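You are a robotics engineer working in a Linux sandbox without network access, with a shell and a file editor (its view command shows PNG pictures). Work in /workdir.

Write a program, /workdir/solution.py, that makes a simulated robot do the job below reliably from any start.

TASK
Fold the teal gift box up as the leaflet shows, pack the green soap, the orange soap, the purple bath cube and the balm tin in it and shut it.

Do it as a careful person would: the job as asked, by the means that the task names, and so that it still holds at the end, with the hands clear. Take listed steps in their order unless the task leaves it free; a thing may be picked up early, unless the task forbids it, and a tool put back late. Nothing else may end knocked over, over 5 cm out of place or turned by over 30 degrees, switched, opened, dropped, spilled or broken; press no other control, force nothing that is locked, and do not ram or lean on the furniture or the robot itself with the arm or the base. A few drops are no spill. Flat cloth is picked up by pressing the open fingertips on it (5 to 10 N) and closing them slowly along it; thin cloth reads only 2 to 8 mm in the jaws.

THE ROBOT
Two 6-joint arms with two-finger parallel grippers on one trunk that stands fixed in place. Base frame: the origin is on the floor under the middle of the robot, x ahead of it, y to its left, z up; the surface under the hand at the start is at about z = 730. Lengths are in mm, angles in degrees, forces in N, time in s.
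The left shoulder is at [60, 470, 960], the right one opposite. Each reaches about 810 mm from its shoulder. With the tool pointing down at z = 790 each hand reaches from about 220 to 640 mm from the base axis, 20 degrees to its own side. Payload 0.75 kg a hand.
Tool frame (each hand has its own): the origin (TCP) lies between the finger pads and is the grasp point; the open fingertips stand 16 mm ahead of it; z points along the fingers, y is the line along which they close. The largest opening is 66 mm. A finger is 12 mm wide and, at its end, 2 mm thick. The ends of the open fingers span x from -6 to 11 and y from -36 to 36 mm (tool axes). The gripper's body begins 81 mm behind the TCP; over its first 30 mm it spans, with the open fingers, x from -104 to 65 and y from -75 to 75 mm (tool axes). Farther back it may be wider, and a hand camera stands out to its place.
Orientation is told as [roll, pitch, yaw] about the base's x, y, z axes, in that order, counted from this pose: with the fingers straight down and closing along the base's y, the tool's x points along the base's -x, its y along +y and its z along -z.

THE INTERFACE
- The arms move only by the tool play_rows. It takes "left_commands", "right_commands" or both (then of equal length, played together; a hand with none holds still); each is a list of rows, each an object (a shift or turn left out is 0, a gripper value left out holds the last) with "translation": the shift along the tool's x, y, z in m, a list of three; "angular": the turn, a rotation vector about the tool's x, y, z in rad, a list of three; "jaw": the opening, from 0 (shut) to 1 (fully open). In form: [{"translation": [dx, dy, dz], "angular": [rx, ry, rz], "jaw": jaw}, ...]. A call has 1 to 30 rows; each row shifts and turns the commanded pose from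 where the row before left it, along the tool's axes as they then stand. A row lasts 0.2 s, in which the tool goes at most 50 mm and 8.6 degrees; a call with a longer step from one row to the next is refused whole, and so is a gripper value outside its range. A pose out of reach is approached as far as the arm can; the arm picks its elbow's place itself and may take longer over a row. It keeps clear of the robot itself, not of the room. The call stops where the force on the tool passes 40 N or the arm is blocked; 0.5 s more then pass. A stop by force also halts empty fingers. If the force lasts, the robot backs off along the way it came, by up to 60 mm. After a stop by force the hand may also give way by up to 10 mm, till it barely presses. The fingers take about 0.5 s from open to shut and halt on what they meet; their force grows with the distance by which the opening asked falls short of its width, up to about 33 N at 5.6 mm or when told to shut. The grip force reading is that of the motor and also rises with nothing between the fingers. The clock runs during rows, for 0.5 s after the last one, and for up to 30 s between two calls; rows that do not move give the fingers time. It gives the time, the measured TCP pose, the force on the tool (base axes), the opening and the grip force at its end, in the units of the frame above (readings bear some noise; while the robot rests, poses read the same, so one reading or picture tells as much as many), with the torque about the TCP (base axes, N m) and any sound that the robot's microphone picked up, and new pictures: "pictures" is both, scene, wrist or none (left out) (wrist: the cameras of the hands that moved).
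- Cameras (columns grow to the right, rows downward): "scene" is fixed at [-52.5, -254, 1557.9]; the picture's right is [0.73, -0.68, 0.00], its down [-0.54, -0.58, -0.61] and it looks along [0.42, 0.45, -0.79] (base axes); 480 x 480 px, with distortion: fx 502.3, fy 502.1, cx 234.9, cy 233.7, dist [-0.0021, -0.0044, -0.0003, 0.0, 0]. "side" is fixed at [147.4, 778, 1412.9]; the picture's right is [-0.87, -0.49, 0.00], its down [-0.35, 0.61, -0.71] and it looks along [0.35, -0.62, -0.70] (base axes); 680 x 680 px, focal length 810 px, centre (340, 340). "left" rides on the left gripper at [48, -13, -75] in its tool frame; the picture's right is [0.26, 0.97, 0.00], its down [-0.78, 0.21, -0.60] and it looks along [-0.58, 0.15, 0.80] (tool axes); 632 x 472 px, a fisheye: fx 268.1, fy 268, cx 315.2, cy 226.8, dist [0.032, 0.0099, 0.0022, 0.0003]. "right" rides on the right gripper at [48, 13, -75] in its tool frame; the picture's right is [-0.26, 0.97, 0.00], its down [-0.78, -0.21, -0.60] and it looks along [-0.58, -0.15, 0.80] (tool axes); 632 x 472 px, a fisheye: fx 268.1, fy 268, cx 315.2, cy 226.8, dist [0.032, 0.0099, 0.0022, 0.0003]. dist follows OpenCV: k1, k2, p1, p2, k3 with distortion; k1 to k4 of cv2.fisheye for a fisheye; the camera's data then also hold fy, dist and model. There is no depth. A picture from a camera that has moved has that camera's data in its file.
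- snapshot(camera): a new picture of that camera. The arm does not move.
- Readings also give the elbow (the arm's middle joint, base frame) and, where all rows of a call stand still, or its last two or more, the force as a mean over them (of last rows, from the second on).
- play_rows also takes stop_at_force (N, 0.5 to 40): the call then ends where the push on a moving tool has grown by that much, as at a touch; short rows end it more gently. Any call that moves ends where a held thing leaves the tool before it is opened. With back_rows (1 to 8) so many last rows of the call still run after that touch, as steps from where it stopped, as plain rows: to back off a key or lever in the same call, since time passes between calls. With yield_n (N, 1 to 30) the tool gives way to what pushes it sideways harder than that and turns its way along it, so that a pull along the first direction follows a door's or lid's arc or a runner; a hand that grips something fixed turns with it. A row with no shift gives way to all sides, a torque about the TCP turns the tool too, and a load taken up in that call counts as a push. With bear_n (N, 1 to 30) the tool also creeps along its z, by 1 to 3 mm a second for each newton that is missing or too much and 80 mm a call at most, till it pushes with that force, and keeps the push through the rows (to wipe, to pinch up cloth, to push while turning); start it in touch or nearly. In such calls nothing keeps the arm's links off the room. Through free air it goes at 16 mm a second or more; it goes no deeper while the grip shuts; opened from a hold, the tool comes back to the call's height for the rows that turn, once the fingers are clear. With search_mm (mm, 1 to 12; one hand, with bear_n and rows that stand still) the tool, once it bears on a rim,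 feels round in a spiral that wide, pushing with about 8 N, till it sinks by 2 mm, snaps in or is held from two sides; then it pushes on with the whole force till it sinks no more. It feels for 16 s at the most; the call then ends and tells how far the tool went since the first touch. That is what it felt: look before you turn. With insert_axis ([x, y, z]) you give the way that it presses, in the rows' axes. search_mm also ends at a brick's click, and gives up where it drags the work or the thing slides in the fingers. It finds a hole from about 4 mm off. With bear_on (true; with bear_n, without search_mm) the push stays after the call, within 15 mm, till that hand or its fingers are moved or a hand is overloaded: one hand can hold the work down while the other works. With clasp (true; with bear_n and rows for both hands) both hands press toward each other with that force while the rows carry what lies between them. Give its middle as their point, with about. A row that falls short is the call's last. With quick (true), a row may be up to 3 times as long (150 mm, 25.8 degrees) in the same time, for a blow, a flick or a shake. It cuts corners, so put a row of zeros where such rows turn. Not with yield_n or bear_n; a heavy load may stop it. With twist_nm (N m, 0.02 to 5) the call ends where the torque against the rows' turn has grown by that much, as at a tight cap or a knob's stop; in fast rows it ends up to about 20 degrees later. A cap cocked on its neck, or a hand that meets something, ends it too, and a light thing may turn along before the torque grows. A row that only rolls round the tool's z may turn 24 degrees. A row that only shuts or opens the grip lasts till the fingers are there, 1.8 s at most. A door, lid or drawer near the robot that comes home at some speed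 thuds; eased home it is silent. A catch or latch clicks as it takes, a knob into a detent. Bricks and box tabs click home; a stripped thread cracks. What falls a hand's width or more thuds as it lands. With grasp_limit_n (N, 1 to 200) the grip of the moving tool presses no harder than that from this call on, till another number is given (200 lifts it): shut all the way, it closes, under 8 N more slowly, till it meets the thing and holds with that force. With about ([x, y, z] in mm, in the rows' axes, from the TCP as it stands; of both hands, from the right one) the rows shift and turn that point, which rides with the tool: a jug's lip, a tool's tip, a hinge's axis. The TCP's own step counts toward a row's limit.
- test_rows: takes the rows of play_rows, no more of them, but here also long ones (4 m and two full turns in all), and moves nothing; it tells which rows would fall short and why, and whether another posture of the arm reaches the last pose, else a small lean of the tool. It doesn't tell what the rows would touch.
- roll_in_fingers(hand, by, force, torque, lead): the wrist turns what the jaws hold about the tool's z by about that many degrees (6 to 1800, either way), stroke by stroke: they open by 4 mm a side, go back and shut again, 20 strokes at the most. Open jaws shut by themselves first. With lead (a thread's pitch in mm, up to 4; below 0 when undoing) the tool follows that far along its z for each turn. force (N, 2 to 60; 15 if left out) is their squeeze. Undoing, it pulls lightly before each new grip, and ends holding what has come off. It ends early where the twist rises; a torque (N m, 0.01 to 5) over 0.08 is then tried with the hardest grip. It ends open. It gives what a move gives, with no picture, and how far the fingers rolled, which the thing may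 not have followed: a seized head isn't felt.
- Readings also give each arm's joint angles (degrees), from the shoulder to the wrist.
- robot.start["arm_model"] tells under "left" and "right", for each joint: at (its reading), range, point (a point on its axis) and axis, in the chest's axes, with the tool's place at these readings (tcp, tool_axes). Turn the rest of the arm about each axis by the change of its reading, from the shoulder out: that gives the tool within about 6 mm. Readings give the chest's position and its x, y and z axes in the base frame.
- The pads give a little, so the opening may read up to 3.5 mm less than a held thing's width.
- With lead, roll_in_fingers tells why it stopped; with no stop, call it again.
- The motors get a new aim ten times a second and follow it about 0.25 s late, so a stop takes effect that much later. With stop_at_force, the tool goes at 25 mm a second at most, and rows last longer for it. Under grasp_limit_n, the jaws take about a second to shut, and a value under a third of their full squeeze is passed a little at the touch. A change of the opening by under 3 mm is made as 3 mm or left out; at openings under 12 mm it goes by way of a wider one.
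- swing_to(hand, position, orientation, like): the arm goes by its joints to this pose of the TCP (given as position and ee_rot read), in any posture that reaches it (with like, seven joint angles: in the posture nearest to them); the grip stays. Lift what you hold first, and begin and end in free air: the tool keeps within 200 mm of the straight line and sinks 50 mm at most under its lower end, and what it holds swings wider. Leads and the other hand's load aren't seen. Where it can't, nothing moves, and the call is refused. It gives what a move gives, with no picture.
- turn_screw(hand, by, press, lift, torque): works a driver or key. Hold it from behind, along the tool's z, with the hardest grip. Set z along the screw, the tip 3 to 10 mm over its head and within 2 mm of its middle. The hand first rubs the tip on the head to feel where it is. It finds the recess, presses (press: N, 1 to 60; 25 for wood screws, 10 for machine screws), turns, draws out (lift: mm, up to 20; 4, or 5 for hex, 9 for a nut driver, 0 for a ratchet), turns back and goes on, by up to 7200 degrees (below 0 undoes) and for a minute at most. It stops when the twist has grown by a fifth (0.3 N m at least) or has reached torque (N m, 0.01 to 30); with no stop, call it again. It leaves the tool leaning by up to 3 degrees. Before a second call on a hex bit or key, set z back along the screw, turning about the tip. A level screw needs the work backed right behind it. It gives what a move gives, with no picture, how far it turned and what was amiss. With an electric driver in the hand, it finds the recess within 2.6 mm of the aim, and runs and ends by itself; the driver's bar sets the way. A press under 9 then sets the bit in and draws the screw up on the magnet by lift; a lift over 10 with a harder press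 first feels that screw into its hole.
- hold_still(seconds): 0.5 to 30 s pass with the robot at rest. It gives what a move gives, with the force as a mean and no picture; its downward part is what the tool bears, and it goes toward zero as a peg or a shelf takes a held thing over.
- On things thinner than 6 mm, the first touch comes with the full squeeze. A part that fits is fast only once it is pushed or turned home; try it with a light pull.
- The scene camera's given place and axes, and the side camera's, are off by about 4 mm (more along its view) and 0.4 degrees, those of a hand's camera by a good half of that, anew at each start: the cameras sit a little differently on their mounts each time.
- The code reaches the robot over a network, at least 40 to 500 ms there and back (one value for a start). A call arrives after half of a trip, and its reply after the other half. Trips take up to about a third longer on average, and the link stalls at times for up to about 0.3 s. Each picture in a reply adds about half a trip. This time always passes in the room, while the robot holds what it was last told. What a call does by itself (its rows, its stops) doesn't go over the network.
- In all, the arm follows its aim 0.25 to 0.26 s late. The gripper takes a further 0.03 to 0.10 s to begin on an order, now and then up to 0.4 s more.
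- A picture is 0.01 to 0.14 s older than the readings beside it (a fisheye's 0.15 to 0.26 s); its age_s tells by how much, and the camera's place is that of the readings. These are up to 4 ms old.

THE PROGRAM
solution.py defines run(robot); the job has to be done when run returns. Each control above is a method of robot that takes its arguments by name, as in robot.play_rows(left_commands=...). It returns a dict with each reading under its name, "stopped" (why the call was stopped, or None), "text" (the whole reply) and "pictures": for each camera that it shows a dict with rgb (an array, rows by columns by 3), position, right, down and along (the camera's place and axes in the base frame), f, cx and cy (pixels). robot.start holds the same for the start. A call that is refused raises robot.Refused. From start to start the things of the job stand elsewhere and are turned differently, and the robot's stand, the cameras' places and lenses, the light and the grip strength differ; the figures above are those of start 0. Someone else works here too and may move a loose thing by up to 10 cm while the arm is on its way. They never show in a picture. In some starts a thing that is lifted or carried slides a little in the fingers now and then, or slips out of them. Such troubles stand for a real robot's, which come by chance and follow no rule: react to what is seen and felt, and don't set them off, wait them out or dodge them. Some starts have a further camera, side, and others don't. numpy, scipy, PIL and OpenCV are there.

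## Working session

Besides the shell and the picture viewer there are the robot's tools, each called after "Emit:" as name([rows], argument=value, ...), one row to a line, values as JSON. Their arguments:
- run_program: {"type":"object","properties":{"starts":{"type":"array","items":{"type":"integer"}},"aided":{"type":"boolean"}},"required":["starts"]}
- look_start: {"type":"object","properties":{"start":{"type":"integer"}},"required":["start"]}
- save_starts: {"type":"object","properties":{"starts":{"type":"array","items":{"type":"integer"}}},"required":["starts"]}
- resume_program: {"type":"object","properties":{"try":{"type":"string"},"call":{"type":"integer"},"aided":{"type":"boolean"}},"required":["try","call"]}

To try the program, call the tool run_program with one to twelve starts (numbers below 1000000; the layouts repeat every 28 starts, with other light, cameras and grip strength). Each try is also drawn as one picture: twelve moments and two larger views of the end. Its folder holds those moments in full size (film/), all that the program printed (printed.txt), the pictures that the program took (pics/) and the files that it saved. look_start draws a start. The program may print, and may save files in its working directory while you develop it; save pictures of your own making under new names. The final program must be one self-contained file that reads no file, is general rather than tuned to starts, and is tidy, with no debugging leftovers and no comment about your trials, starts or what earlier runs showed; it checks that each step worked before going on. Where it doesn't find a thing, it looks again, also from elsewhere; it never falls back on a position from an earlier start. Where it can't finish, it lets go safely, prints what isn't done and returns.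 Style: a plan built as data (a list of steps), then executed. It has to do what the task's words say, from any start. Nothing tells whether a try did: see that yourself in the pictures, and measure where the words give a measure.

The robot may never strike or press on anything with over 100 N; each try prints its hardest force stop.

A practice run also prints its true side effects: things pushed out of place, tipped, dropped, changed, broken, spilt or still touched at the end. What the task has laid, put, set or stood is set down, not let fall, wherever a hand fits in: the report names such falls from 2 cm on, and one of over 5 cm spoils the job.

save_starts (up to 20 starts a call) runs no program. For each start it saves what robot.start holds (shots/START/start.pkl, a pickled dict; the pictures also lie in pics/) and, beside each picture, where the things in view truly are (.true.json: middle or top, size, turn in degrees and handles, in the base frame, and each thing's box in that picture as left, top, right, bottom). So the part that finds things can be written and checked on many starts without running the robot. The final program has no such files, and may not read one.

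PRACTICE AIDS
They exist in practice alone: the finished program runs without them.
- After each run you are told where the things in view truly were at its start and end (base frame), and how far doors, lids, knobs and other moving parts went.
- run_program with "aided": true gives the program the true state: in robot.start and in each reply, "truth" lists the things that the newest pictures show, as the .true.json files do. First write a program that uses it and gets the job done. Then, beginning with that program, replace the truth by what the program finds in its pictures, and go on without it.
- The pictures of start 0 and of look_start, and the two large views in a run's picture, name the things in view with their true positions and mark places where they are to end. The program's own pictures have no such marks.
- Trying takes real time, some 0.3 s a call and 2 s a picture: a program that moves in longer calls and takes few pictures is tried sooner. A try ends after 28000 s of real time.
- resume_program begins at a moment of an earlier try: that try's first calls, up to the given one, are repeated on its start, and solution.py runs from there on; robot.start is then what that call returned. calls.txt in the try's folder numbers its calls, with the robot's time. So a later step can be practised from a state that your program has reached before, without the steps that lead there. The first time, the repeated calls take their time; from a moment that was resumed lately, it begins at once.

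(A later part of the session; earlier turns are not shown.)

```bash
cd /workdir; cat src/h_folding.py
```

```text
LIFTED = 17.0  # From this angle on a finger gets behind a panel.
FRONT = ("front wall", "wall top", "inner wall")


def spring_back(angle):
    """Where a crease comes to rest after it has been held at an angle."""
    return 0.59 * angle - 2


def lever_stance(rig, panel, overbend=None):
    """How the jaws take a panel for levering: its crease, the free edge, the inner tip's distance, the opening and the rolls."""
    world, length = rig.world, LENGTH[panel]
    crease, angle = world.crease(panel), world.angle(panel)
    if panel == "inner wall":
        crease, angle = world.box() @ CREASE[INDEX[panel]], angle + 1.1 * world.angle("wall top")
    _, out, top = polar(length, np.clip(angle, 0, 90))
    play = 4.5 if top < 2 else 6.0
    back = min(OPEN - out - play, 10 if top < 2 else 30)
    rolls = np.arange(15, 37.0 if angle > 35 else 47.0)
    reached = 90 + rolls + np.degrees(np.arcsin(back * cos(rolls) / length))
    roll = rolls[np.abs(reached - (overbend or 180)).argmin()]
    return crease, top, back, back + out + play, np.clip(0.6 * top - 2.7, -1.5, 2.5), roll


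def lever_poses(rig, panel, flip, pitch, overbend=None):
    crease, _, back, opening, _, roll = lever_stance(rig, panel, overbend)
    return [crease @ over(-back, CARD / 2, flip, pitch, r, opening) for r in np.linspace(0, roll, 5)]


def lever(rig, panel, overbend=None):
    """Raises a panel with one fingertip planted inside its crease and the other behind its free edge.

    The jaws roll over the planted tip. Given an angle to overbend to, they then shut on the panel.
    """
    world, length = rig.world, LENGTH[panel]
    flip, pitch = rig.easiest(LEFT, LEANS, lambda lean: lever_poses(rig, panel, *lean, overbend))

    def hovering(height):
        crease, top, back, opening, tilt, _ = lever_stance(rig, panel, overbend)
        return crease @ over(-back, 6 if height is None else top + height, flip, pitch, tilt, opening)

    approach(rig, LEFT, lambda: hovering(25), lever_stance(rig, panel)[3])
    rig.move(LEFT, hovering(25), jaw=lever_stance(rig, panel)[3], grasp_limit_n=200)
    rig.settle(LEFT, lambda: hovering(None), look=True)
    crease, top, back, opening, tilt, roll = lever_stance(rig, panel, overbend)
    flat, inner = top < 2, 1 if flip else -1

    def planted(width, r, z=CARD / 2):
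        return crease @ over(-back, z, flip, pitch, r, width)

    landing = dict(push=-14 * Z, finger=0 if flat else inner * opening / 2)
    rig.move(LEFT, planted(opening, tilt), step=2, hold=1, jaw=opening, **landing)
    if flat:
        rig.stay(LEFT, jaw=length + back - 4, hold=0, grasp_limit_n=18, **landing)
    rolls = np.r_[tilt, steps(tilt, roll, 4)]
    contact = max(top - opening * sin(tilt), 1) + back * sin(rolls)
    gaps = np.maximum(np.sqrt((length ** 2 - contact ** 2).clip(0)) + back * cos(rolls), back / cos(roll) + 5)
    world.loosen(7, 2.5)
    world.expect(panel, max(world.angle(panel), 12) + 8, 14)
    rig.follow(LEFT, list(map(planted, gaps, rolls)), jaw=gaps - (12 if top < 15 else 3),
               push=-14 * Z, finger=inner * gaps[-1] / 2, grasp_limit_n=8)
    width = gaps[-1]
    if overbend and contact[-1] > 0.72 * length:
        wedge = 90 - roll - np.degrees(np.arcsin(back * cos(roll) / length))
        widths = steps(width, back * sin(wedge) / sin(wedge + roll) + CARD, 4)
        width = widths[-1]
        world.expect(panel, spring_back(180 - wedge), 8)
        rig.follow(LEFT, [planted(w, roll) for w in widths], jaw=np.r_[widths[:-1], 0],
                   push=-12 * Z, finger=inner * width / 2, grasp_limit_n=20, hold=2)
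        rig.wait(5)
    widths = steps(width, OPEN, 14)
    easing = [planted(w, roll - 10 * (k + 1) / len(widths), 6) for k, w in enumerate(widths)]
    rig.follow(LEFT, [planted(width, roll, 3), planted(width, roll, 5)] + easing, jaw=[None, None, *widths], grasp_limit_n=200)
    rig.release(LEFT, OPEN)
    rig.move(LEFT, crease @ over(-back - 5, length + 20, flip, pitch, roll / 2, OPEN))


def bend(rig, panel, angle):
    """Pinches a raised panel and holds it overbent for a while."""
    world = rig.world
    flip, pitch = rig.easiest(LEFT, LEANS, lambda lean: [
        world.crease(panel) @ pose for pose in [over(30, 5, *lean)] +
        [turn(X, a) @ over(0, 32, *lean) for a in np.linspace(0, angle - 90, 6)]])
    before = world.angle(panel)
    grip, crease = pinch(rig, panel, flip, pitch), world.crease(panel)
    world.loosen(7, 2.5)
    world.expect(panel, max(before, spring_back(angle)), 10)
    rig.follow(LEFT, [crease @ turn(X, a) @ grip for a in steps(0, angle - 90, 5)], push=-2 * Z, hold=1)
    rig.wait(5)
    rig.follow(LEFT, [crease @ turn(X, a) @ grip for a in steps(angle - 90, 2, 8)])
    rig.release(LEFT, 24 if angle > 130 else OPEN)
    rig.withdraw(LEFT)


def lift_a_side(rig):
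    """Levers up a side, so that the blank can be taken by it; if none is well placed, slides the blank first."""
    now = rig.world.x[BOX]
    moves = vec(*product(range(-100, 101, 20), range(-100, 101, 20), [0]))
    bother = sum(crowding(rig, footprint(rig), now + share * moves) for share in (0.5, 1)) / 4
    costs = []
    for side in SIDES:
        points = apply(CREASE[INDEX[side]], [(0, LENGTH[side], 0), (0, -150, 0)])
        costs.append(strain(rig, on_table(points, now + moves)).max(1) + 0.5 * crowding(rig, points[:1], now + moves) + bother
                     + 0.05 * norm(moves) + 6 * moves.any(1) - 0.3 * rig.world.angle(side))
    side, choice = np.unravel_index(np.argmin(costs), np.shape(costs))
    if moves[choice].any():
        slide(rig, moves[choice])
    else:
        lever(rig, SIDES[side])
    inspect(rig)


def stand_up(rig, panel, rest, station):
    """One stroke toward leaving a panel standing at about the angle rest."""
    y = 0.8 * min(CREASE[INDEX[panel]][1, 3], 170)
    make_room(rig, station, y)
    angle, needed = rig.world.angle(panel), (rest + 2) / 0.59
    if angle < LIFTED:
        lever(rig, panel)
    elif angle < 68:
        bend(rig, panel, min(needed, 147))
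    else:
        lever(rig, panel, needed + 4)
    inspect(rig, y)


def turn_ear(rig, ear):
    """Pinches an ear from above and swings it in, well past square."""
    world, side, hinge = rig.world, PANELS[ear][0], CREASE[INDEX[ear]]
    right, back = np.sign(hinge[:2, 3])

    def at(angle, depth=20.0, level=True):
        grip = frame([right * back * Y, -back * Z, -right * X], (right * (143.5 - depth), back * 90.2, 0))
        pose, foot = world.panels()[INDEX[side]] @ turn(hinge[:3, 0], angle, hinge[:3, 3]) @ grip, world.crease(side)
        tilted = turn(foot[:3, 0], 84 - world.angle(side), foot[:3, 3]) @ pose
        return tilted if level else frame(tilted[:3, :3].T, pose[:3, 3])

    approach(rig, LEFT, lambda: at(world.angle(ear), -25, False), 26)
    start = world.angle(ear)
    rig.move(LEFT, at(start, -5, False))
    rig.settle(LEFT, lambda: at(start, level=False))
    grip_card(rig, LEFT)
    world.expect(ear, 75, 25)
    world.doubt(3, side)
    world.loosen(2.5, 1.5)
    rig.follow(LEFT, [at(a) for a in steps(start, 152, 7)], hold=1)
    rig.wait(5)
    rig.follow(LEFT, [at(a) for a in steps(152, 88, 8)])
    rig.release(LEFT, 22)
    rig.move(LEFT, at(88, -30))
    world.expect(ear, 86, 12)


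def turn_ears(rig, ears, x):
    """Swings ears in while the right hand holds the blank down by its inner wall, at x."""
    world = rig.world
    make_room(rig, "ears")
    if world.looks[RIGHT] < 3:
        acquaint_right(rig)
    places = {lean: tool(x, -161, CARD / 2, 0, -9 * (lean > 25), -lean) for lean in range(21, 52, 5)}
    lean = rig.easiest(RIGHT, {lean: 4 * abs(lean - 31) for lean in places},
                       lambda lean: [shift(z=z) @ world.box() @ places[lean] for z in (42, 0)])
    hold(rig, RIGHT, places[lean], 13, height=70)
    for ear in ears:
        if world.angle(ear) < 76:
            turn_ear(rig, ear)
    inspect(rig)
    rig.withdraw(RIGHT, height=70)


def at_front(rig, u, z, roll, lean=4.0, opening=0.0):
    """The right hand at the front wall, rolled toward its shoulder; its outer fingertip is u inside the crease, z over it."""
    return rig.world.box() @ tool(-25, u - 59.6, z, 0, lean, -roll) @ shift(y=opening / 2)


def hold_base(rig):
    hold(rig, LEFT, tool(0, 25, CARD / 2, 90, 0, 26), 11, above=75, height=120)


def start_front(rig):
    """Lifts the front wall part way by the inner wall, while the left hand holds the base."""
    world = rig.world

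    def at(angle, out=33.0):
        slope = 55 + 0.12 * angle
        _, y, z = polar(53.9, angle) + polar(4.9, angle + 3) + polar(out, slope)
        return at_front(rig, -y, z, 90 - slope, 2)

    hold_base(rig)
    start = world.angle("front wall")
    approach(rig, RIGHT, lambda: at(start, 90), 64)
    rig.move(RIGHT, at(start, 55))
    rig.settle(RIGHT, lambda: at(start))
    grip_card(rig, RIGHT)
    world.expect("front wall", 18, 9)
    world.expect("wall top", 3, 2)
    world.expect("inner wall", max(world.angle("inner wall"), 22), 9)
    world.loosen(4, 1.5)
    rig.follow(RIGHT, [at(a) for a in steps(start, 55, 7)], push=3 * Z, hold=1)
    rig.wait(4)
    rig.follow(RIGHT, [at(a) for a in steps(55, 30, 8)])
    rig.release(RIGHT, 30)
    rig.move(RIGHT, at(30, 80), jaw=OPEN)
    rig.withdraw(LEFT, height=130)
    park(rig, RIGHT)


def curl(rig):
    """Overbends the inner wall toward the base, so that it stays about square to the front wall."""
    world = rig.world

    def at(slope, flip, least, depth=22.0):
        wall = np.interp(slope, (105, 135), (world.angle("front wall"), 2))
        _, y, z = polar(53.9, wall) + polar(4.9, wall + 8) + polar(53 - depth, slope)
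        return world.crease("front wall") @ over(y, z, flip, 0, max(slope, least) - 90)

    def slope():
        return sum(map(world.angle, FRONT))

    stance = rig.easiest(LEFT, {(flip, least): 12 * least for flip in (0, 180) for least in (70, 76, 82, 88)}, lambda stance: [
        at(slope(), *stance, -20), *(at(a, *stance) for a in np.linspace(slope(), 145, 5))])
    approach(rig, LEFT, lambda: at(slope(), *stance, -20), 48, 120)
    rig.settle(LEFT, lambda: at(slope(), *stance))
    grip_card(rig, LEFT)
    there, back = steps(slope(), 145, 5), steps(145, 110, 6)
    world.expect("inner wall", 72, 12)
    world.doubt(6, "front wall")
    world.loosen(6, 2.5)
    rig.follow(LEFT, [at(a, *stance) for a in there], push=-Z, hold=1)
    rig.wait(5)
    rig.follow(LEFT, [at(a, *stance) for a in back])
    rig.release(LEFT, 22)
    rig.follow(LEFT, line(rig.goal(LEFT), at(110, *stance, -25)))
    rig.withdraw(LEFT, height=140)


def roll_over(rig):
    """The right hand pushes the front wall up, reaches over it and draws the inner wall down against it."""
    world, inward, wide, upright = rig.world, rig.world.box()[:3, 1], 50.0, 77.0

    def upper(u, z, opening=0.0):
        roll = np.interp(z, (8, 24), (32, 44))
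        return at_front(rig, u - opening * cos(roll), z - opening * sin(roll), roll, 4, opening)

    def ridge(angle):
        return -58 * cos(angle), 58 * sin(angle)

    def outside(z, angle):
        return -z * cos(angle) / sin(angle) - CARD / 2

    def drawing(slope):
        """The outer finger rests on the front wall and the upper one on the inner wall, which is at this slope."""
        angle, out = np.interp(slope, (-60, -10), (86, upright)), np.interp(slope, (-70, -30, 0, 30), (31, 32, 35, 42))
        roll, lean = np.interp(slope, (-70, -30, 0), (20, 34, 44)), np.interp(slope, (-70, 0), (-20, 4))
        u, z = ridge(angle) + (polar(out, slope) + polar(2, slope + 90))[1:]
        low = 25.0
        for _ in range(4):
            opening = (u - outside(low, angle)) / cos(roll)
            low = z - opening * sin(roll)
        return at_front(rig, outside(low, angle), low, roll, lean, opening), opening

    hold_base(rig)
    approach(rig, RIGHT, lambda: upper(-110, 70), OPEN, 110)
    rig.stay(RIGHT, jaw=0, hold=0, grasp_limit_n=200)
    start = min(world.angle("front wall"), upright - 10)
    u, low = ridge(start)[0], max(ridge(start)[1] - 12, 8)
    rig.move(RIGHT, upper(u - 40, low + 20))
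    rig.settle(RIGHT, lambda: upper(u - 22, low))
    for panel, angle, spread in zip(FRONT, (60, 15, 85), (25, 12, 20)):
        world.expect(panel, angle, spread)
    angles = steps(start, upright - 5, 4)
    widths = [np.clip(1.6 * (a - 38), 0, wide) * (a > 45.5) for a in angles]
    rig.move(RIGHT, upper(u - 4, low), step=6)
    rig.follow(RIGHT, [upper(ridge(a)[0] - 1, max(low, ridge(a)[1] - 10), w) for a, w in zip(angles, widths)],
               jaw=widths, push=inward)
    rig.follow(RIGHT, [upper(u, z, wide) for u, z in ((-19, 52), (-19, 60), (-19, 68), (-14, 75), (-6, 80), (3, 83))],
               jaw=wide, hold=1)
    rig.move(RIGHT, at_front(rig, outside(46, upright), 46, 44, 4, wide), step=5, push=inward, hold=1)
    for slopes in np.array_split(steps(30, -68, 5), 4):
        poses, widths = zip(*map(drawing, slopes))
        rig.follow(RIGHT, poses, jaw=widths, push=-2 * Z, hold=1)
    rig.stay(RIGHT, jaw=0, hold=2)
    rig.withdraw(LEFT)
    if not 3 < rig.arms[RIGHT].width < 10:
        raise Failed("the inner wall wasn't caught")
    pull = np.clip(world.x[1] - 150, 0, 70)
    while pull > 0 and crowding(rig, vec(*[(x, -60 - pull, 0) for x in range(-90, 91, 30)]), world.x[None, BOX])[0] > 8:
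        pull -= 5
    rig.move(RIGHT, shift(*-pull * inward) @ rig.goal(RIGHT), step=8, push=-2 * Z, hold=1)
    world.put(shift(*-pull * inward) @ world.box(), 5, 2)
    rig.move(RIGHT, clamp(rig, -20), swing=3, push=-3 * Z, hold=2)


def clamp(rig, lean, z=24.0, opening=6.0):
    """The right hand astride the rolled wall, as upright as its reach allows."""
    def at(roll):
        return at_front(rig, 2.25 - opening / 2, z, roll, lean, opening)

    return at(rig.easiest(RIGHT, {roll: 12 * roll for roll in range(3, 25, 3)}, lambda roll: [at(roll)]))


def clamp_again(rig):
    """Takes the rolled wall between the right fingers from above."""
    approach(rig, RIGHT, lambda: shift(*10 * rig.world.box()[:3, 1]) @ clamp(rig, -20, 85, 50), 50)
    rig.settle(RIGHT, lambda: shift(*14 * rig.world.box()[:3, 1]) @ clamp(rig, -20, 24, 50))
    rig.move(RIGHT, clamp(rig, -20), step=5, jaw=0, hold=3)


def press_tabs(rig):
    """With the inner wall held in lightly, one left fingertip presses the wall's top until the tabs click home."""
    world, clicks = rig.world, rig.clicks
    for panel, angle in zip(FRONT, (90, 55, 125)):
        world.expect(panel, angle, 2)
    for panel in NAMES[1:5]:
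        world.expect(panel, 89, 1)
    rig.stay(RIGHT, jaw=12, hold=1)
    rig.move(RIGHT, turn(world.box()[:3, 1], -11, rig.goal(RIGHT)[:3, 3]) @ rig.goal(RIGHT), swing=3)
    rig.stay(RIGHT, jaw=0, hold=4, grasp_limit_n=5, push=-Z)
    place = tool(72, -56, 54, 90, 8, 18) @ shift(y=-34)
    world.loosen(4, 2)
    approach(rig, LEFT, lambda: world.box() @ shift(10, 30, 40) @ place, OPEN, 150)
    rig.settle(LEFT, lambda: world.box() @ shift(z=12) @ place, 2)
    for force in (8, 14, 20, 25, 28):
        rig.move(LEFT, world.box() @ place, push=-force * Z, finger=34, hold=4)
        if rig.clicks > clicks:
            break
    rig.release(RIGHT, 24)
    rig.move(LEFT, shift(z=5) @ rig.tip(LEFT), step=3)
    rig.move(LEFT, shift(0, 40, 50) @ rig.goal(LEFT))
    rig.withdraw(RIGHT)
    world.loosen(5, 2)
    for panel, angle, spread in zip(FRONT, (75, 35, 100), (20, 12, 15)):
        world.expect(panel, *((90, 0.5) if rig.clicks else (angle, spread)))
    park(rig, RIGHT)


def fold_front(rig):
    """One stroke toward a front wall that is up, rolled over and locked."""
    wall, top, inner = map(rig.world.angle, FRONT)
    if wall + top + inner < LIFTED + 1:
        park(rig, RIGHT)
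        lever(rig, "inner wall")
    elif wall > 75:
        clamp_again(rig)
        press_tabs(rig)
    else:
        make_room(rig, "front")
        if wall < 13:
            start_front(rig)
        elif top + inner < 62:
            curl(rig)
        else:
            rig.clicks = 0
            roll_over(rig)
            press_tabs(rig)
    inspect(rig, -10)


def hold_front(rig):
    """The right hand holds the box down by the top of its front wall, with its camera turned out of the left hand's way."""
    def place(yaw, lean):
        pose = tool(0, 0, 0, yaw, lean, -46)
        corners = apply(pose, list(product((-4.8, 4.8), (-2.7, 2.7), [0])))
        return shift(*vec(-70, -57, 54) - corners[corners[:, 2].argmin()] * (0, 1, 1)) @ pose

    options = {(yaw, lean): cost + 10 * lean for yaw, cost in ((167, 0), (205, 0), (90, 60), (230, 60)) for lean in (3, 10, 17)}
    choice = rig.easiest(RIGHT, options, lambda option: [
        rig.world.box() @ shift(*way) @ place(*option) for way in ((0, 0, 42), (0, 0, 0), (0, -11, -10), (0, -48, 24))])
    hold(rig, RIGHT, place(*choice), 10)


def raise_back(rig):
    """Swings the back wall and the lid upright by a wing; they stay about half way up."""
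    world = rig.world

    def at(angle, out=0.0):
        return world.box() @ turn(X, angle, 59.6 * Y) @ tool(87.3, 183, 30, 90, 0, 42 + angle / 9) @ shift(z=-out)

    make_room(rig, "packing")
    park(rig, LEFT)
    hold_front(rig)
    start = world.angle("back wall")
    approach(rig, LEFT, lambda: at(start, 50), 40, 110 + 2 * start)
    rig.settle(LEFT, lambda: at(start, 22))
    rig.move(LEFT, at(start), step=8, hold=1)
    grip_card(rig, LEFT, 12)
    world.expect("back wall", 36, 14)
    world.doubt(2, "lid", "right lid wing")
    world.loosen(3, 1.5)
    rig.follow(LEFT, [at(a) for a in steps(start, 89, 5)], hold=1)
    rig.wait(4)
    rig.follow(LEFT, [at(a) for a in steps(89, 48, 6)])
    rig.release(LEFT, 26)
    rig.move(LEFT, at(48, 55))
    rig.withdraw(RIGHT)
    inspect(rig, 70, 200)


def shut_lid(rig):
    """Pushes the lid over from behind, folds its flap under between the fingers and presses it in."""
    world, x, span = rig.world, 58.0, 45.0

    def behind(angle):
        """The shut tips on the lid's back, with the lid at this angle from the table."""
        point = (vec(x, 59.6, 0) + polar(53.9, min(angle, 90)) + polar(np.interp(angle, (50, 80, 140), (105, 90, 67)), angle)
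                 + polar(np.interp(angle, (40, 90, 140), (14, 3, 1)), angle - 90))
        return world.box() @ tool(*point, 0, 0, np.interp(angle, (90, 140), (50, 44)))

    def astride(lid, roll, opening):
        """The rear fingertip on the lid, span from its end; the jaws rolled forward from the lid's plane."""
        point = vec(x, 59.6, 53.9) + polar(LENGTH["lid"] - span, 90 + lid) + polar(CARD / 2, lid)
        return world.box() @ shift(*point) @ turn(X, lid + roll - 90) @ shift(y=-opening / 2) @ DOWN

    def folding(flap):
        """Roll and opening that put the front fingertip on the flap at this angle."""
        _, along, under = span * Y + CARD / 2 * Z + polar(27, flap) + polar(CARD / 2, flap - 90)
        return np.degrees(np.arctan2(under, along)), np.hypot(along, under)

    for hand in HANDS:
        park(rig, hand, 220 if hand == LEFT else 130)
    hold_front(rig)
    start = min(world.angle("back wall") + world.angle("lid"), 135)
    rig.travel(LEFT, shift(*world.box()[:3, :3] @ (35 * Y + polar(14, start - 90))) @ behind(start), 220, jaw=0)
    rig.move(LEFT, behind(start), step=10)
    world.expect("back wall", 80, 20)
    world.expect("lid", 45, 25)
    world.loosen(4, 2)
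    rig.follow(LEFT, [behind(a) for a in steps(start, 140, 5)], hold=1)
    widths = [14, 28, 42, 56, OPEN]
    rig.follow(LEFT, [astride(50, -4, w) for w in widths], jaw=widths, hold=1)
    rolls, widths = zip((2, OPEN), (8, OPEN), (14, OPEN), *map(folding, steps(50, 112, 8)))
    rig.follow(LEFT, [astride(50, r, w) for r, w in zip(rolls, widths)], jaw=widths, hold=1)
    holder = rig.goal(RIGHT)
    rig.follow(RIGHT, [shift(*world.box()[:3, :3] @ way) @ holder for way in ((0, 0, 1), (0, -5, 2), (0, -11, 1), (0, -11, -10))])
    roll, width = rolls[-1], widths[-1]
    rig.follow(LEFT, [astride(lid, roll, width) for lid in steps(50, 71, 3)], hold=1)
    rig.follow(LEFT, [astride(71, r, width + 12) for r in steps(roll, -4, 6)], jaw=width + 12, hold=1)
    rig.move(RIGHT, rig.goal(RIGHT) @ shift(z=-50))
    park(rig, RIGHT)
    rig.follow(LEFT, [astride(lid, -4, width + 12) for lid in steps(71, 90, 4)], hold=2)
    rig.withdraw(LEFT, height=170)
    rig.wait(3)
    hover(rig, LEFT, apply(world.box(), (0, -40, 0))[:2], 200)
    view = rig.view(LEFT)
    opening = apply(world.box(), [(x, y, 0) for x in range(-60, 61, 4) for y in range(-40, 41, 4)])[None, :, :2]
    covered = (from_above(view, view[0].card, TABLE + 54, opening) < 0).mean() < 0.1
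    for panel, angle, spread in (("back wall", 89, 3), ("lid", 85, 12), ("lid flap", 85, 4)):
        world.expect(panel, *((angle, spread) if covered else (48, 12)))
    world.loosen(8, 3)
    inspect(rig, -40, 200)
```

```bash
cd /workdir; cat src/i_packing.py; cat dev/exp_lever.py; cat dev/tail.py
```

```text
# Where each item goes in the box, in the order of packing. One that the hand which takes it can't bring there
# is set down in the last slot, which both hands reach, and is moved on from there.
SLOTS = {"balm tin": (31, 32), "purple bath cube": (-31, 32), "orange soap": (31, -19), "green soap": (-31, -19)}
HANDOVER = SLOTS["green soap"]


def rim(item):
    """Points round an item's top face and their outward normals, as complex numbers."""
    length, width = ITEMS[item]
    if item == "balm tin":
        normals = np.exp(2j * np.pi * np.arange(24) / 24)
        return normals * width / 2, normals
    shares = np.linspace(-0.8, 0.8, 6)
    points = np.r_[length / 2 + 0.5j * width * shares, length / 2 * shares + 0.5j * width]
    normals = np.repeat([1, 1j], 6)
    return np.r_[points, -points], np.r_[normals, -normals]


def fit_item(views, item, near, floor, reach=30):
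    """Place and turn of an item near a point, from its colour and the edges of its top, and how well it fits."""
    half, (points, normals) = reach + 45, rim(item)
    grid = near + np.stack(np.meshgrid(*[np.arange(-half, half + 1.0)] * 2), -1)
    colours, slopes = [], []
    for view in views:
        colours.append(cv2.GaussianBlur(from_above(view, likeness(view[0], item), floor + ITEM_HEIGHT * 0.6, grid), (0, 0), 2))
        rgb = np.dstack([from_above(view, np.log(view[0].rgb[..., k] + 20), floor + ITEM_HEIGHT, grid) for k in range(3)])
        rgb = cv2.GaussianBlur(rgb, (0, 0), 1.0)
        slopes.append(np.dstack([cv2.Sobel(rgb, -1, 1, 0), cv2.Sobel(rgb, -1, 0, 1)]) / 8)
    colour, moves, best = np.mean(colours, 0), np.arange(-reach, reach + 1), (-1.0, None)

    def shifted(image, point):
        return image[np.ix_(half + round(point.imag) + moves, half + round(point.real) + moves)]

    for yaw in range(0, 1 if item == "balm tin" else 180, 3):
        score = 0
        for point, normal in zip(points * np.exp(1j * np.radians(yaw)), normals * np.exp(1j * np.radians(yaw))):
            score = score + shifted(colour, 0.65 * point) - shifted(colour, point + 7 * normal)
            for slope in slopes:
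                part = shifted(slope, point)
                score = score + np.tanh(norm(part[..., :3] * normal.real + part[..., 3:] * normal.imag) / 0.12) / len(slopes)
        if score.max() / len(points) > best[0]:
            row, column = np.unravel_index(score.argmax(), score.shape)
            best = (score.max() / len(points), vec(near[0] + moves[column], near[1] + moves[row], yaw))
    return best


def item_grip(turned, lean, behind):
    """In an item's frame, on its underside: jaws that lean about their closing line, away from where they grip."""
    along = -np.copysign(behind, lean) - 8 * sin(lean)
    return turn(Z, turned) @ shift(along, 0, 2 + 4.8 * sin(abs(lean))) @ turn(Y, lean) @ DOWN


def resting(place, floor):
    return shift(*place[:2], TABLE + floor) @ turn(Z, place[2])


def in_box(rig, place):
    return (np.abs(apply(inverse(rig.world.box()), (*place[:2], 0))[:2]) < (88, 56)).all()


def awkwardness(rig, hand, pose, opening):
    """The cost of coming down to a pose from above; infinite where the hand would meet the box or the table's things."""
    points = apply(pose, hand_points(opening))
    gap = rig.world.gap(points)
    if gap < 2.5 or points[:len(BULK), 2].min() < TABLE + 34:
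        return np.inf
    return 25 * max(0, 8 - gap) + rig.effort(hand, [shift(z=66) @ pose, shift(z=-8) @ pose], 3.5)


def plan_transfer(rig, item, place):
    """The hand, its grip on an item at a place, the width that it holds, and the slot and the grip there."""
    length, width = ITEMS[item]
    boxed, best = in_box(rig, place), (np.inf,)
    slots = {SLOTS[item]: 0} if boxed else {HANDOVER: 220, SLOTS[item]: 0}
    for slot, lean, hand, side in product(slots, np.arange(0.5, 38, 3), HANDS, (1, -1)):
        for turned in range(0, 360, 30 if item == "balm tin" else 90):
            held, behind = (length, 0) if turned % 180 else (width, (length - width) / 2)
            cost = slots[slot] + 6 * lean + 10 * (held - width)
            if cost < best[0]:
                grip = item_grip(turned, side * lean, behind)
                cost += awkwardness(rig, hand, resting(place, CARD if boxed else BOARD) @ grip, held + 14)
            if cost < best[0]:
                setting = item_grip(-90 * side, side * lean, behind)
                cost += awkwardness(rig, hand, rig.world.box() @ shift(*slot, CARD / 2) @ setting, held + 11)
            if cost < best[0]:
                best = (cost, hand, grip, held, slot, setting)
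    if len(best) == 1:
        raise Failed(f"neither arm can take the {item} to the box")
    return best[1:]


def locate(rig, item):
    """Finds an item, from the fixed cameras and from the right hand."""
    views = rig.fixed_views()
    clear, point = find_item(views, item)
    for spot in (point if clear > 0.12 else vec(400, -120), vec(380, -250), vec(360, 40)):
        hover(rig, RIGHT, spot + (-70, 0), 170)
        views.append(rig.view(RIGHT))
        _, point = find_item(views, item)
        fit, place = fit_item(views[-1:], item, point, TABLE + (CARD if in_box(rig, point) else BOARD))
        if fit > 0.75:
            return place
    raise Failed(f"the {item} isn't found")


def take(rig, hand, item, place, grip, held):
    """Looks at an item from close by, feels for what it lies on and grips it."""
    floor = CARD if in_box(rig, place) else BOARD
    rig.travel(hand, resting(place, 66) @ grip, 100 if hand == RIGHT else 220, jaw=OPEN)
    fit, found = fit_item([rig.view(hand)], item, place[:2], TABLE + floor, 14)
    if fit < 0.75:
        raise Failed(f"the {item} isn't where it was")
    period = {"balm tin": 1, "purple bath cube": 90}.get(item, 180)
    found[2] = place[2] + (found[2] - place[2] + period / 2) % period - period / 2
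    rig.move(hand, resting(found, 50) @ grip, jaw=held + 14, grasp_limit_n=200)
    rig.settle(hand, lambda: resting(found, floor + 22) @ grip)
    rig.move(hand, resting(found, 0 if floor == BOARD else floor) @ grip, step=4, hold=2)
    felt = (rig.tip(hand) - resting(found, -2) @ grip)[2, 3]
    if felt > 15:
        raise Failed(f"a finger has landed on the {item}")
    if floor == BOARD and felt > 5:
        rig.move(hand, resting(found, BOARD) @ grip, hold=1)
    rig.stay(hand, jaw=0, hold=5, grasp_limit_n=10)
    if abs(rig.arms[hand].width + 1 - held) > 4.5:
        raise Failed(f"the {item} isn't in the jaws")


def pack(rig, item):
    """Takes an item, sets it down in the box and looks where it lies there."""
    world, place = rig.world, rig.handed_over
    rig.handed_over = None
    if place is None:
        park(rig, LEFT, 220)
        place = locate(rig, item)
    hand, grip, held, slot, setting = plan_transfer(rig, item, place)
    park(rig, *((RIGHT,) if hand == LEFT else (LEFT, 220)))
    take(rig, hand, item, place, grip, held)

    def at(height):
        return world.box() @ shift(*slot, CARD / 2 + height) @ setting

    rig.travel(hand, at(66), 72)
    if rig.arms[hand].width < held - 8:
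        raise Failed(f"the {item} has slipped out")
    rig.settle(hand, lambda: at(24), 4)
    rig.move(hand, at(-1), step=4, hold=2)
    rig.release(hand, held + 11)
    rig.move(hand, at(66), step=15)
    rig.release(hand, OPEN)
    world.loosen(3, 1)
    fit, found = fit_item([rig.look(hand) or rig.view(hand)], item, at(0)[:2, 3], TABLE + CARD, 22)
    if fit > 0.6 and norm(apply(world.box(), (*SLOTS[item], 0))[:2] - found[:2]) < 16:
        rig.packed.add(item)
    elif fit > 0.6:
        rig.handed_over = found


SETS = [dict(press=14, squeeze=8, shove=0, tilt=-1.5), dict(press=14, squeeze=15, shove=0, tilt=-1.5), dict(press=14, squeeze=8, shove=6, tilt=-1.5),
        dict(press=14, squeeze=12, shove=3, tilt=-3.5), dict(press=20, squeeze=12, shove=0, tilt=-1.5), dict(press=14, squeeze=15, shove=6, tilt=-1.5)]
def run(robot):
    g = rig = Dev(robot); world = rig.world; out = open('lever.txt', 'w', buffering=1); last = {}
    plain = rig.call
    def call(control, **k):
        reply = plain(control, **k); last.update(reply); return reply
    rig.call = call
    survey(rig); first = int(abs(robot.start['pictures']['scene']['position'][0]) * 1000) % 6
    for number, panel in enumerate(('inner wall', 'right side', 'lid flap', 'right lid wing', 'left side', 'left lid wing')):
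        k = (first + number) % len(SETS); P = SETS[k]; length = LENGTH[panel]; arm = rig.arms[LEFT]
        try:
            flip, pitch = rig.easiest(LEFT, LEANS, lambda lean: lever_poses(rig, panel, *lean))
            def hovering(height):
                crease, top, back, opening, tilt, _ = lever_stance(rig, panel)
                return crease @ over(-back, 6 if height is None else top + height, flip, pitch, P['tilt'], opening)
            approach(rig, LEFT, lambda: hovering(25), lever_stance(rig, panel)[3])
            rig.move(LEFT, hovering(25), jaw=lever_stance(rig, panel)[3], grasp_limit_n=200)
            rig.settle(LEFT, lambda: hovering(None), look=True)
            crease, top, back, opening, _, roll = lever_stance(rig, panel); tilt = P['tilt']; inner = 1 if flip else -1; text = []
            def planted(width, r, z=CARD / 2): return crease @ over(-back, z + 2.7 * sin(max(r, 0)), flip, pitch, r, width)
            def note(what, shot=False):
                if shot: rig.call('snapshot', camera=LEFT)
                F = arm.force @ crease[:3, :3]; M = vec(*last['left_torque']) @ crease[:3, 0]
                text.append(f"{what} w{arm.width:.1f} g{arm.grip:.0f} F{F[1]:.0f},{F[2]:.0f} M{M:.1f}" + (f" a{rig.fresh.get(panel, -99):.0f}" if shot else ''))
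            push = -P['press'] * Z; shove = push - P['shove'] * crease[:3, 1]
            rig.move(LEFT, planted(opening, tilt), step=2, hold=1, jaw=opening, push=push); note('land')
            rig.stay(LEFT, jaw=length + back - 4, hold=0, grasp_limit_n=18, push=shove); note('sq')
            for a, b, size in ((tilt, 3, 2.3), (3, 8, 3), (8, 16, 4), (16, roll, 4)):
                rolls = steps(a, b, size); contact = 1 + back * sin(rolls)
                gaps = np.sqrt(length ** 2 - contact ** 2) + back * cos(rolls)
                rig.follow(LEFT, list(map(planted, gaps, rolls)), jaw=gaps - 12, push=shove, finger=inner * gaps[-1] / 2, grasp_limit_n=P['squeeze']); note(f'r{b:.0f}', True)
            world.loosen(7, 2.5); world.expect(panel, 20, 14); width = gaps[-1]
            widths = steps(width, OPEN, 14)
            easing = [planted(w, roll - 10 * (i + 1) / len(widths), 6) for i, w in enumerate(widths)]
            rig.follow(LEFT, [planted(width, roll, 3), planted(width, roll, 5)] + easing, jaw=[None, None, *widths], grasp_limit_n=200)
            rig.release(LEFT, OPEN)
            rig.move(LEFT, crease @ over(-back - 5, length + 20, flip, pitch, roll / 2, OPEN))
            before = world.x[:2].copy(); hover(rig, LEFT, crease[:2, 3] + (-40, 0), 165); rig.look(LEFT) or inspect(rig)
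            print(k, SHORT[panel], f"{rig.fresh.get(panel, -99):.0f}", f"drift{(world.x[:2] - before) @ crease[:2, 1]:.0f} |", ' | '.join(text), file=out)
        except Failed as e:
            print(k, SHORT[panel], e, file=out); let_go(rig)
    g.dump()


# ---- development harness ----
import pickle, sys, os, traceback
import types
sys.modules['built'] = types.ModuleType('built')
for _c in (Arm, Chain, World): _c.__module__ = 'built'; setattr(sys.modules['built'], _c.__name__, _c)
np.set_printoptions(precision=1, suppress=True, linewidth=250)
SHORT = {n: ''.join(w[0] for w in n.split()) for n in NAMES}; SHORT.update({'lid': 'lid', 'lid flap': 'flap'})
PLUMBING = {'call', 'play', 'follow', 'move', 'stay', 'picture', 'view', 'look', 'note', 'where', '<lambda>', '<listcomp>', 'carry_out', 'execute', 'run', '<module>', 'wrapped', 'dev_carry_out'}


FILMED = FILM.split(',') if isinstance(FILM, str) else []


def where():
    f, out = sys._getframe(), []
    while f and f.f_code.co_name != 'run':
        if f.f_code.co_name not in PLUMBING: out.append((f.f_code.co_name, f.f_lineno))
        f = f.f_back
    return '>'.join(n for n, _ in out[::-1][-3:]) + (f':{out[0][1]}' if out else '')


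def rel(g, T):
    M = inverse(g.world.box()) @ T
    return f"{M[:3,3].round(0).astype(int)}{Rotation.from_matrix(M[:3,:3]@DOWN[:3,:3].T).as_euler('xyz',degrees=True).round(0).astype(int)}"


class Dev(Rig):
    def __init__(s, robot, state=None):
        s.trace = open('trace.txt', 'w', buffering=1); s.seen = []; s.robot = robot
        if state:
            s.__dict__.update(pickle.load(open(state, 'rb'))); s.note('resumed', state); return
        s.calls = 0; s.true = {}; s.fresh = {}; s.time = 0; s.step = 0; s.offset = None
        Rig.__init__(s, robot); s.take(robot.start)

    def note(s, *a): print(s.calls, f't{s.time:.0f}', *a, file=s.trace)

    def take(s, l):
        s.fresh = {}
        for t in l.get('truth') or []:
            if t['name'] == 'teal gift box': s.fresh['box'] = (t['centre'], t['yaw'], t['tilt'])
            elif 'now' in t: s.fresh[t['name'][14:]] = t['now']
            elif 'centre' in t and 'yaw' in t: s.fresh[t['name']] = (t['centre'], t['yaw'], t['tilt'])
        s.true.update(s.fresh)

    def believed(s):
        w = s.world
        return ' '.join(f"{SHORT[n]}={w.angle(n):.0f}" + (f"/{s.fresh[n]:.0f}" if n in s.fresh and abs(s.fresh[n] - w.angle(n)) > 1.5 else '') + (f"~{w.spread(n):.0f}" if w.spread(n) > 2.5 else '')
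                        for n in NAMES[1:] if abs(w.angle(n)) > 2 or abs(s.fresh.get(n, 0)) > 2) + " @%.0f %.0f %.0f" % (*w.x[:2], wrap(w.x[2]))

    def call(s, control, **k):
        l = Rig.call(s, control, **k); s.calls += 1; s.time = l.get('time', s.time) or s.time
        if l.get('pictures'): s.take(l); s.shot = list(l['pictures'].values())[0]
        odd = {k: v for k, v in l.items() if 'reach' in k or 'short' in k or 'sound' in k or 'heard' in k}
        for h, a in s.arms.items():
            if h + '_commands' in k:
                R = s.world.box()[:3, :3]
                s.note(h[0].upper(), where(), len(k[h + '_commands']), rel(s, s.tip(h)), f"e{((s.tip(h)-s.goal(h))[:3,3]@R).round(0).astype(int)} F{(a.force@R).round(0).astype(int)} w{a.width}",
                       *(['!!', str(l['stopped'])[:110], odd] if l.get('stopped') or odd else []))
        if FILM and (control == 'hold_still' and 'shut_lid' in where() or control == 'play_rows' and where().split(':')[0].split('>')[-1] in FILMED):
            s.call('snapshot', camera=s.fixed_cameras[-1])
            s.note('   film', where(), ' '.join(f'{SHORT[n]}={s.fresh[n]:.0f}' for n in NAMES[1:] if abs(s.fresh.get(n, 0)) > 2 and abs(s.fresh[n] - 89) > 3), s.fresh.get('box'))
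        return l

    def picture(s, hand):
        p = Rig.picture(s, hand); a = s.arms[hand]
        s.seen.append(dict(call=s.calls, hand=hand, q=a.q.copy(), mount=a.mount, data={k: v for k, v in s.shot.items() if k != 'rgb'}, x=s.world.x.copy(), cov=s.world.cov.copy(),
                           looks=dict(s.world.looks), true=dict(s.true), fresh=dict(s.fresh), width=a.width, where=where()))
        return p

    def look(s, hand):
        arm, w = s.arms[hand], s.world; picture = s.picture(hand); before = w.x[:3].copy()
        share = w.observe(hand, arm.q, arm.mount, picture); s.seen[-1].update(post=w.x.copy(), share=share); text = ''
        if 'box' in s.fresh:
            c, yaw, tilt = s.fresh['box']; d = w.x[:3] - (c[0], c[1], yaw); d[2] = wrap(d[2]); text = f' err{d}' + (f' TILT{tilt}' if tilt > 1 else '')
            wrong = [n for n in NAMES[1:] if n in s.fresh and abs(s.fresh[n] - w.angle(n)) > 6 + 2 * w.spread(n)]
            if share >= FOUND and (wrong or s.offset is not None and norm((d - s.offset) * (1, 1, 2)) > 7): text += ' MISS'
            if share >= FOUND: s.offset = d if s.offset is None else .7 * s.offset + .3 * d
        s.note('   look', hand[0], where(), f'{share:.2f}', 'LOST' if share < FOUND else '', s.believed(), f'moved{w.x[:3]-before}' + text)
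        return (picture, s.tip(hand) @ arm.mount) if share >= FOUND else None

    def save(s):
        pickle.dump({k: v for k, v in s.__dict__.items() if k not in ('robot', 'seen', 'trace', 'shot')}, open(f'state_{s.calls}.pkl', 'wb'))

    def dump(s): pickle.dump((s.world.chains, s.seen), open('seen.pkl', 'wb'))


def run(robot):
    g = Dev(robot, STATE if robot.start.get('time', 0) > 1 else None); plan = build_plan()

    def wrap_stroke(number, name, stroke):
        def wrapped(rig, *a):
            rig.step = number; rig.save(); rig.dump(); rig.note('##', name, '|', rig.believed())
            if rig.time > LIMIT: raise SystemExit
            try: stroke(rig, *a)
            except (Failed, robot.Refused) as e: rig.note('FAILED', repr(e), [f.name + ':' + str(f.lineno) for f in traceback.extract_tb(e.__traceback__)][1:]); raise
        return wrapped
    try: execute(g, [(name, wrap_stroke(i, name, stroke), *rest) for i, (name, stroke, *rest) in enumerate(plan)][g.step:UNTIL])
    except SystemExit: print('time limit')
    except Exception: print(traceback.format_exc()[-900:])
    finally: g.note('## end', g.believed()); g.step = UNTIL or g.step; g.save(); g.dump()
```

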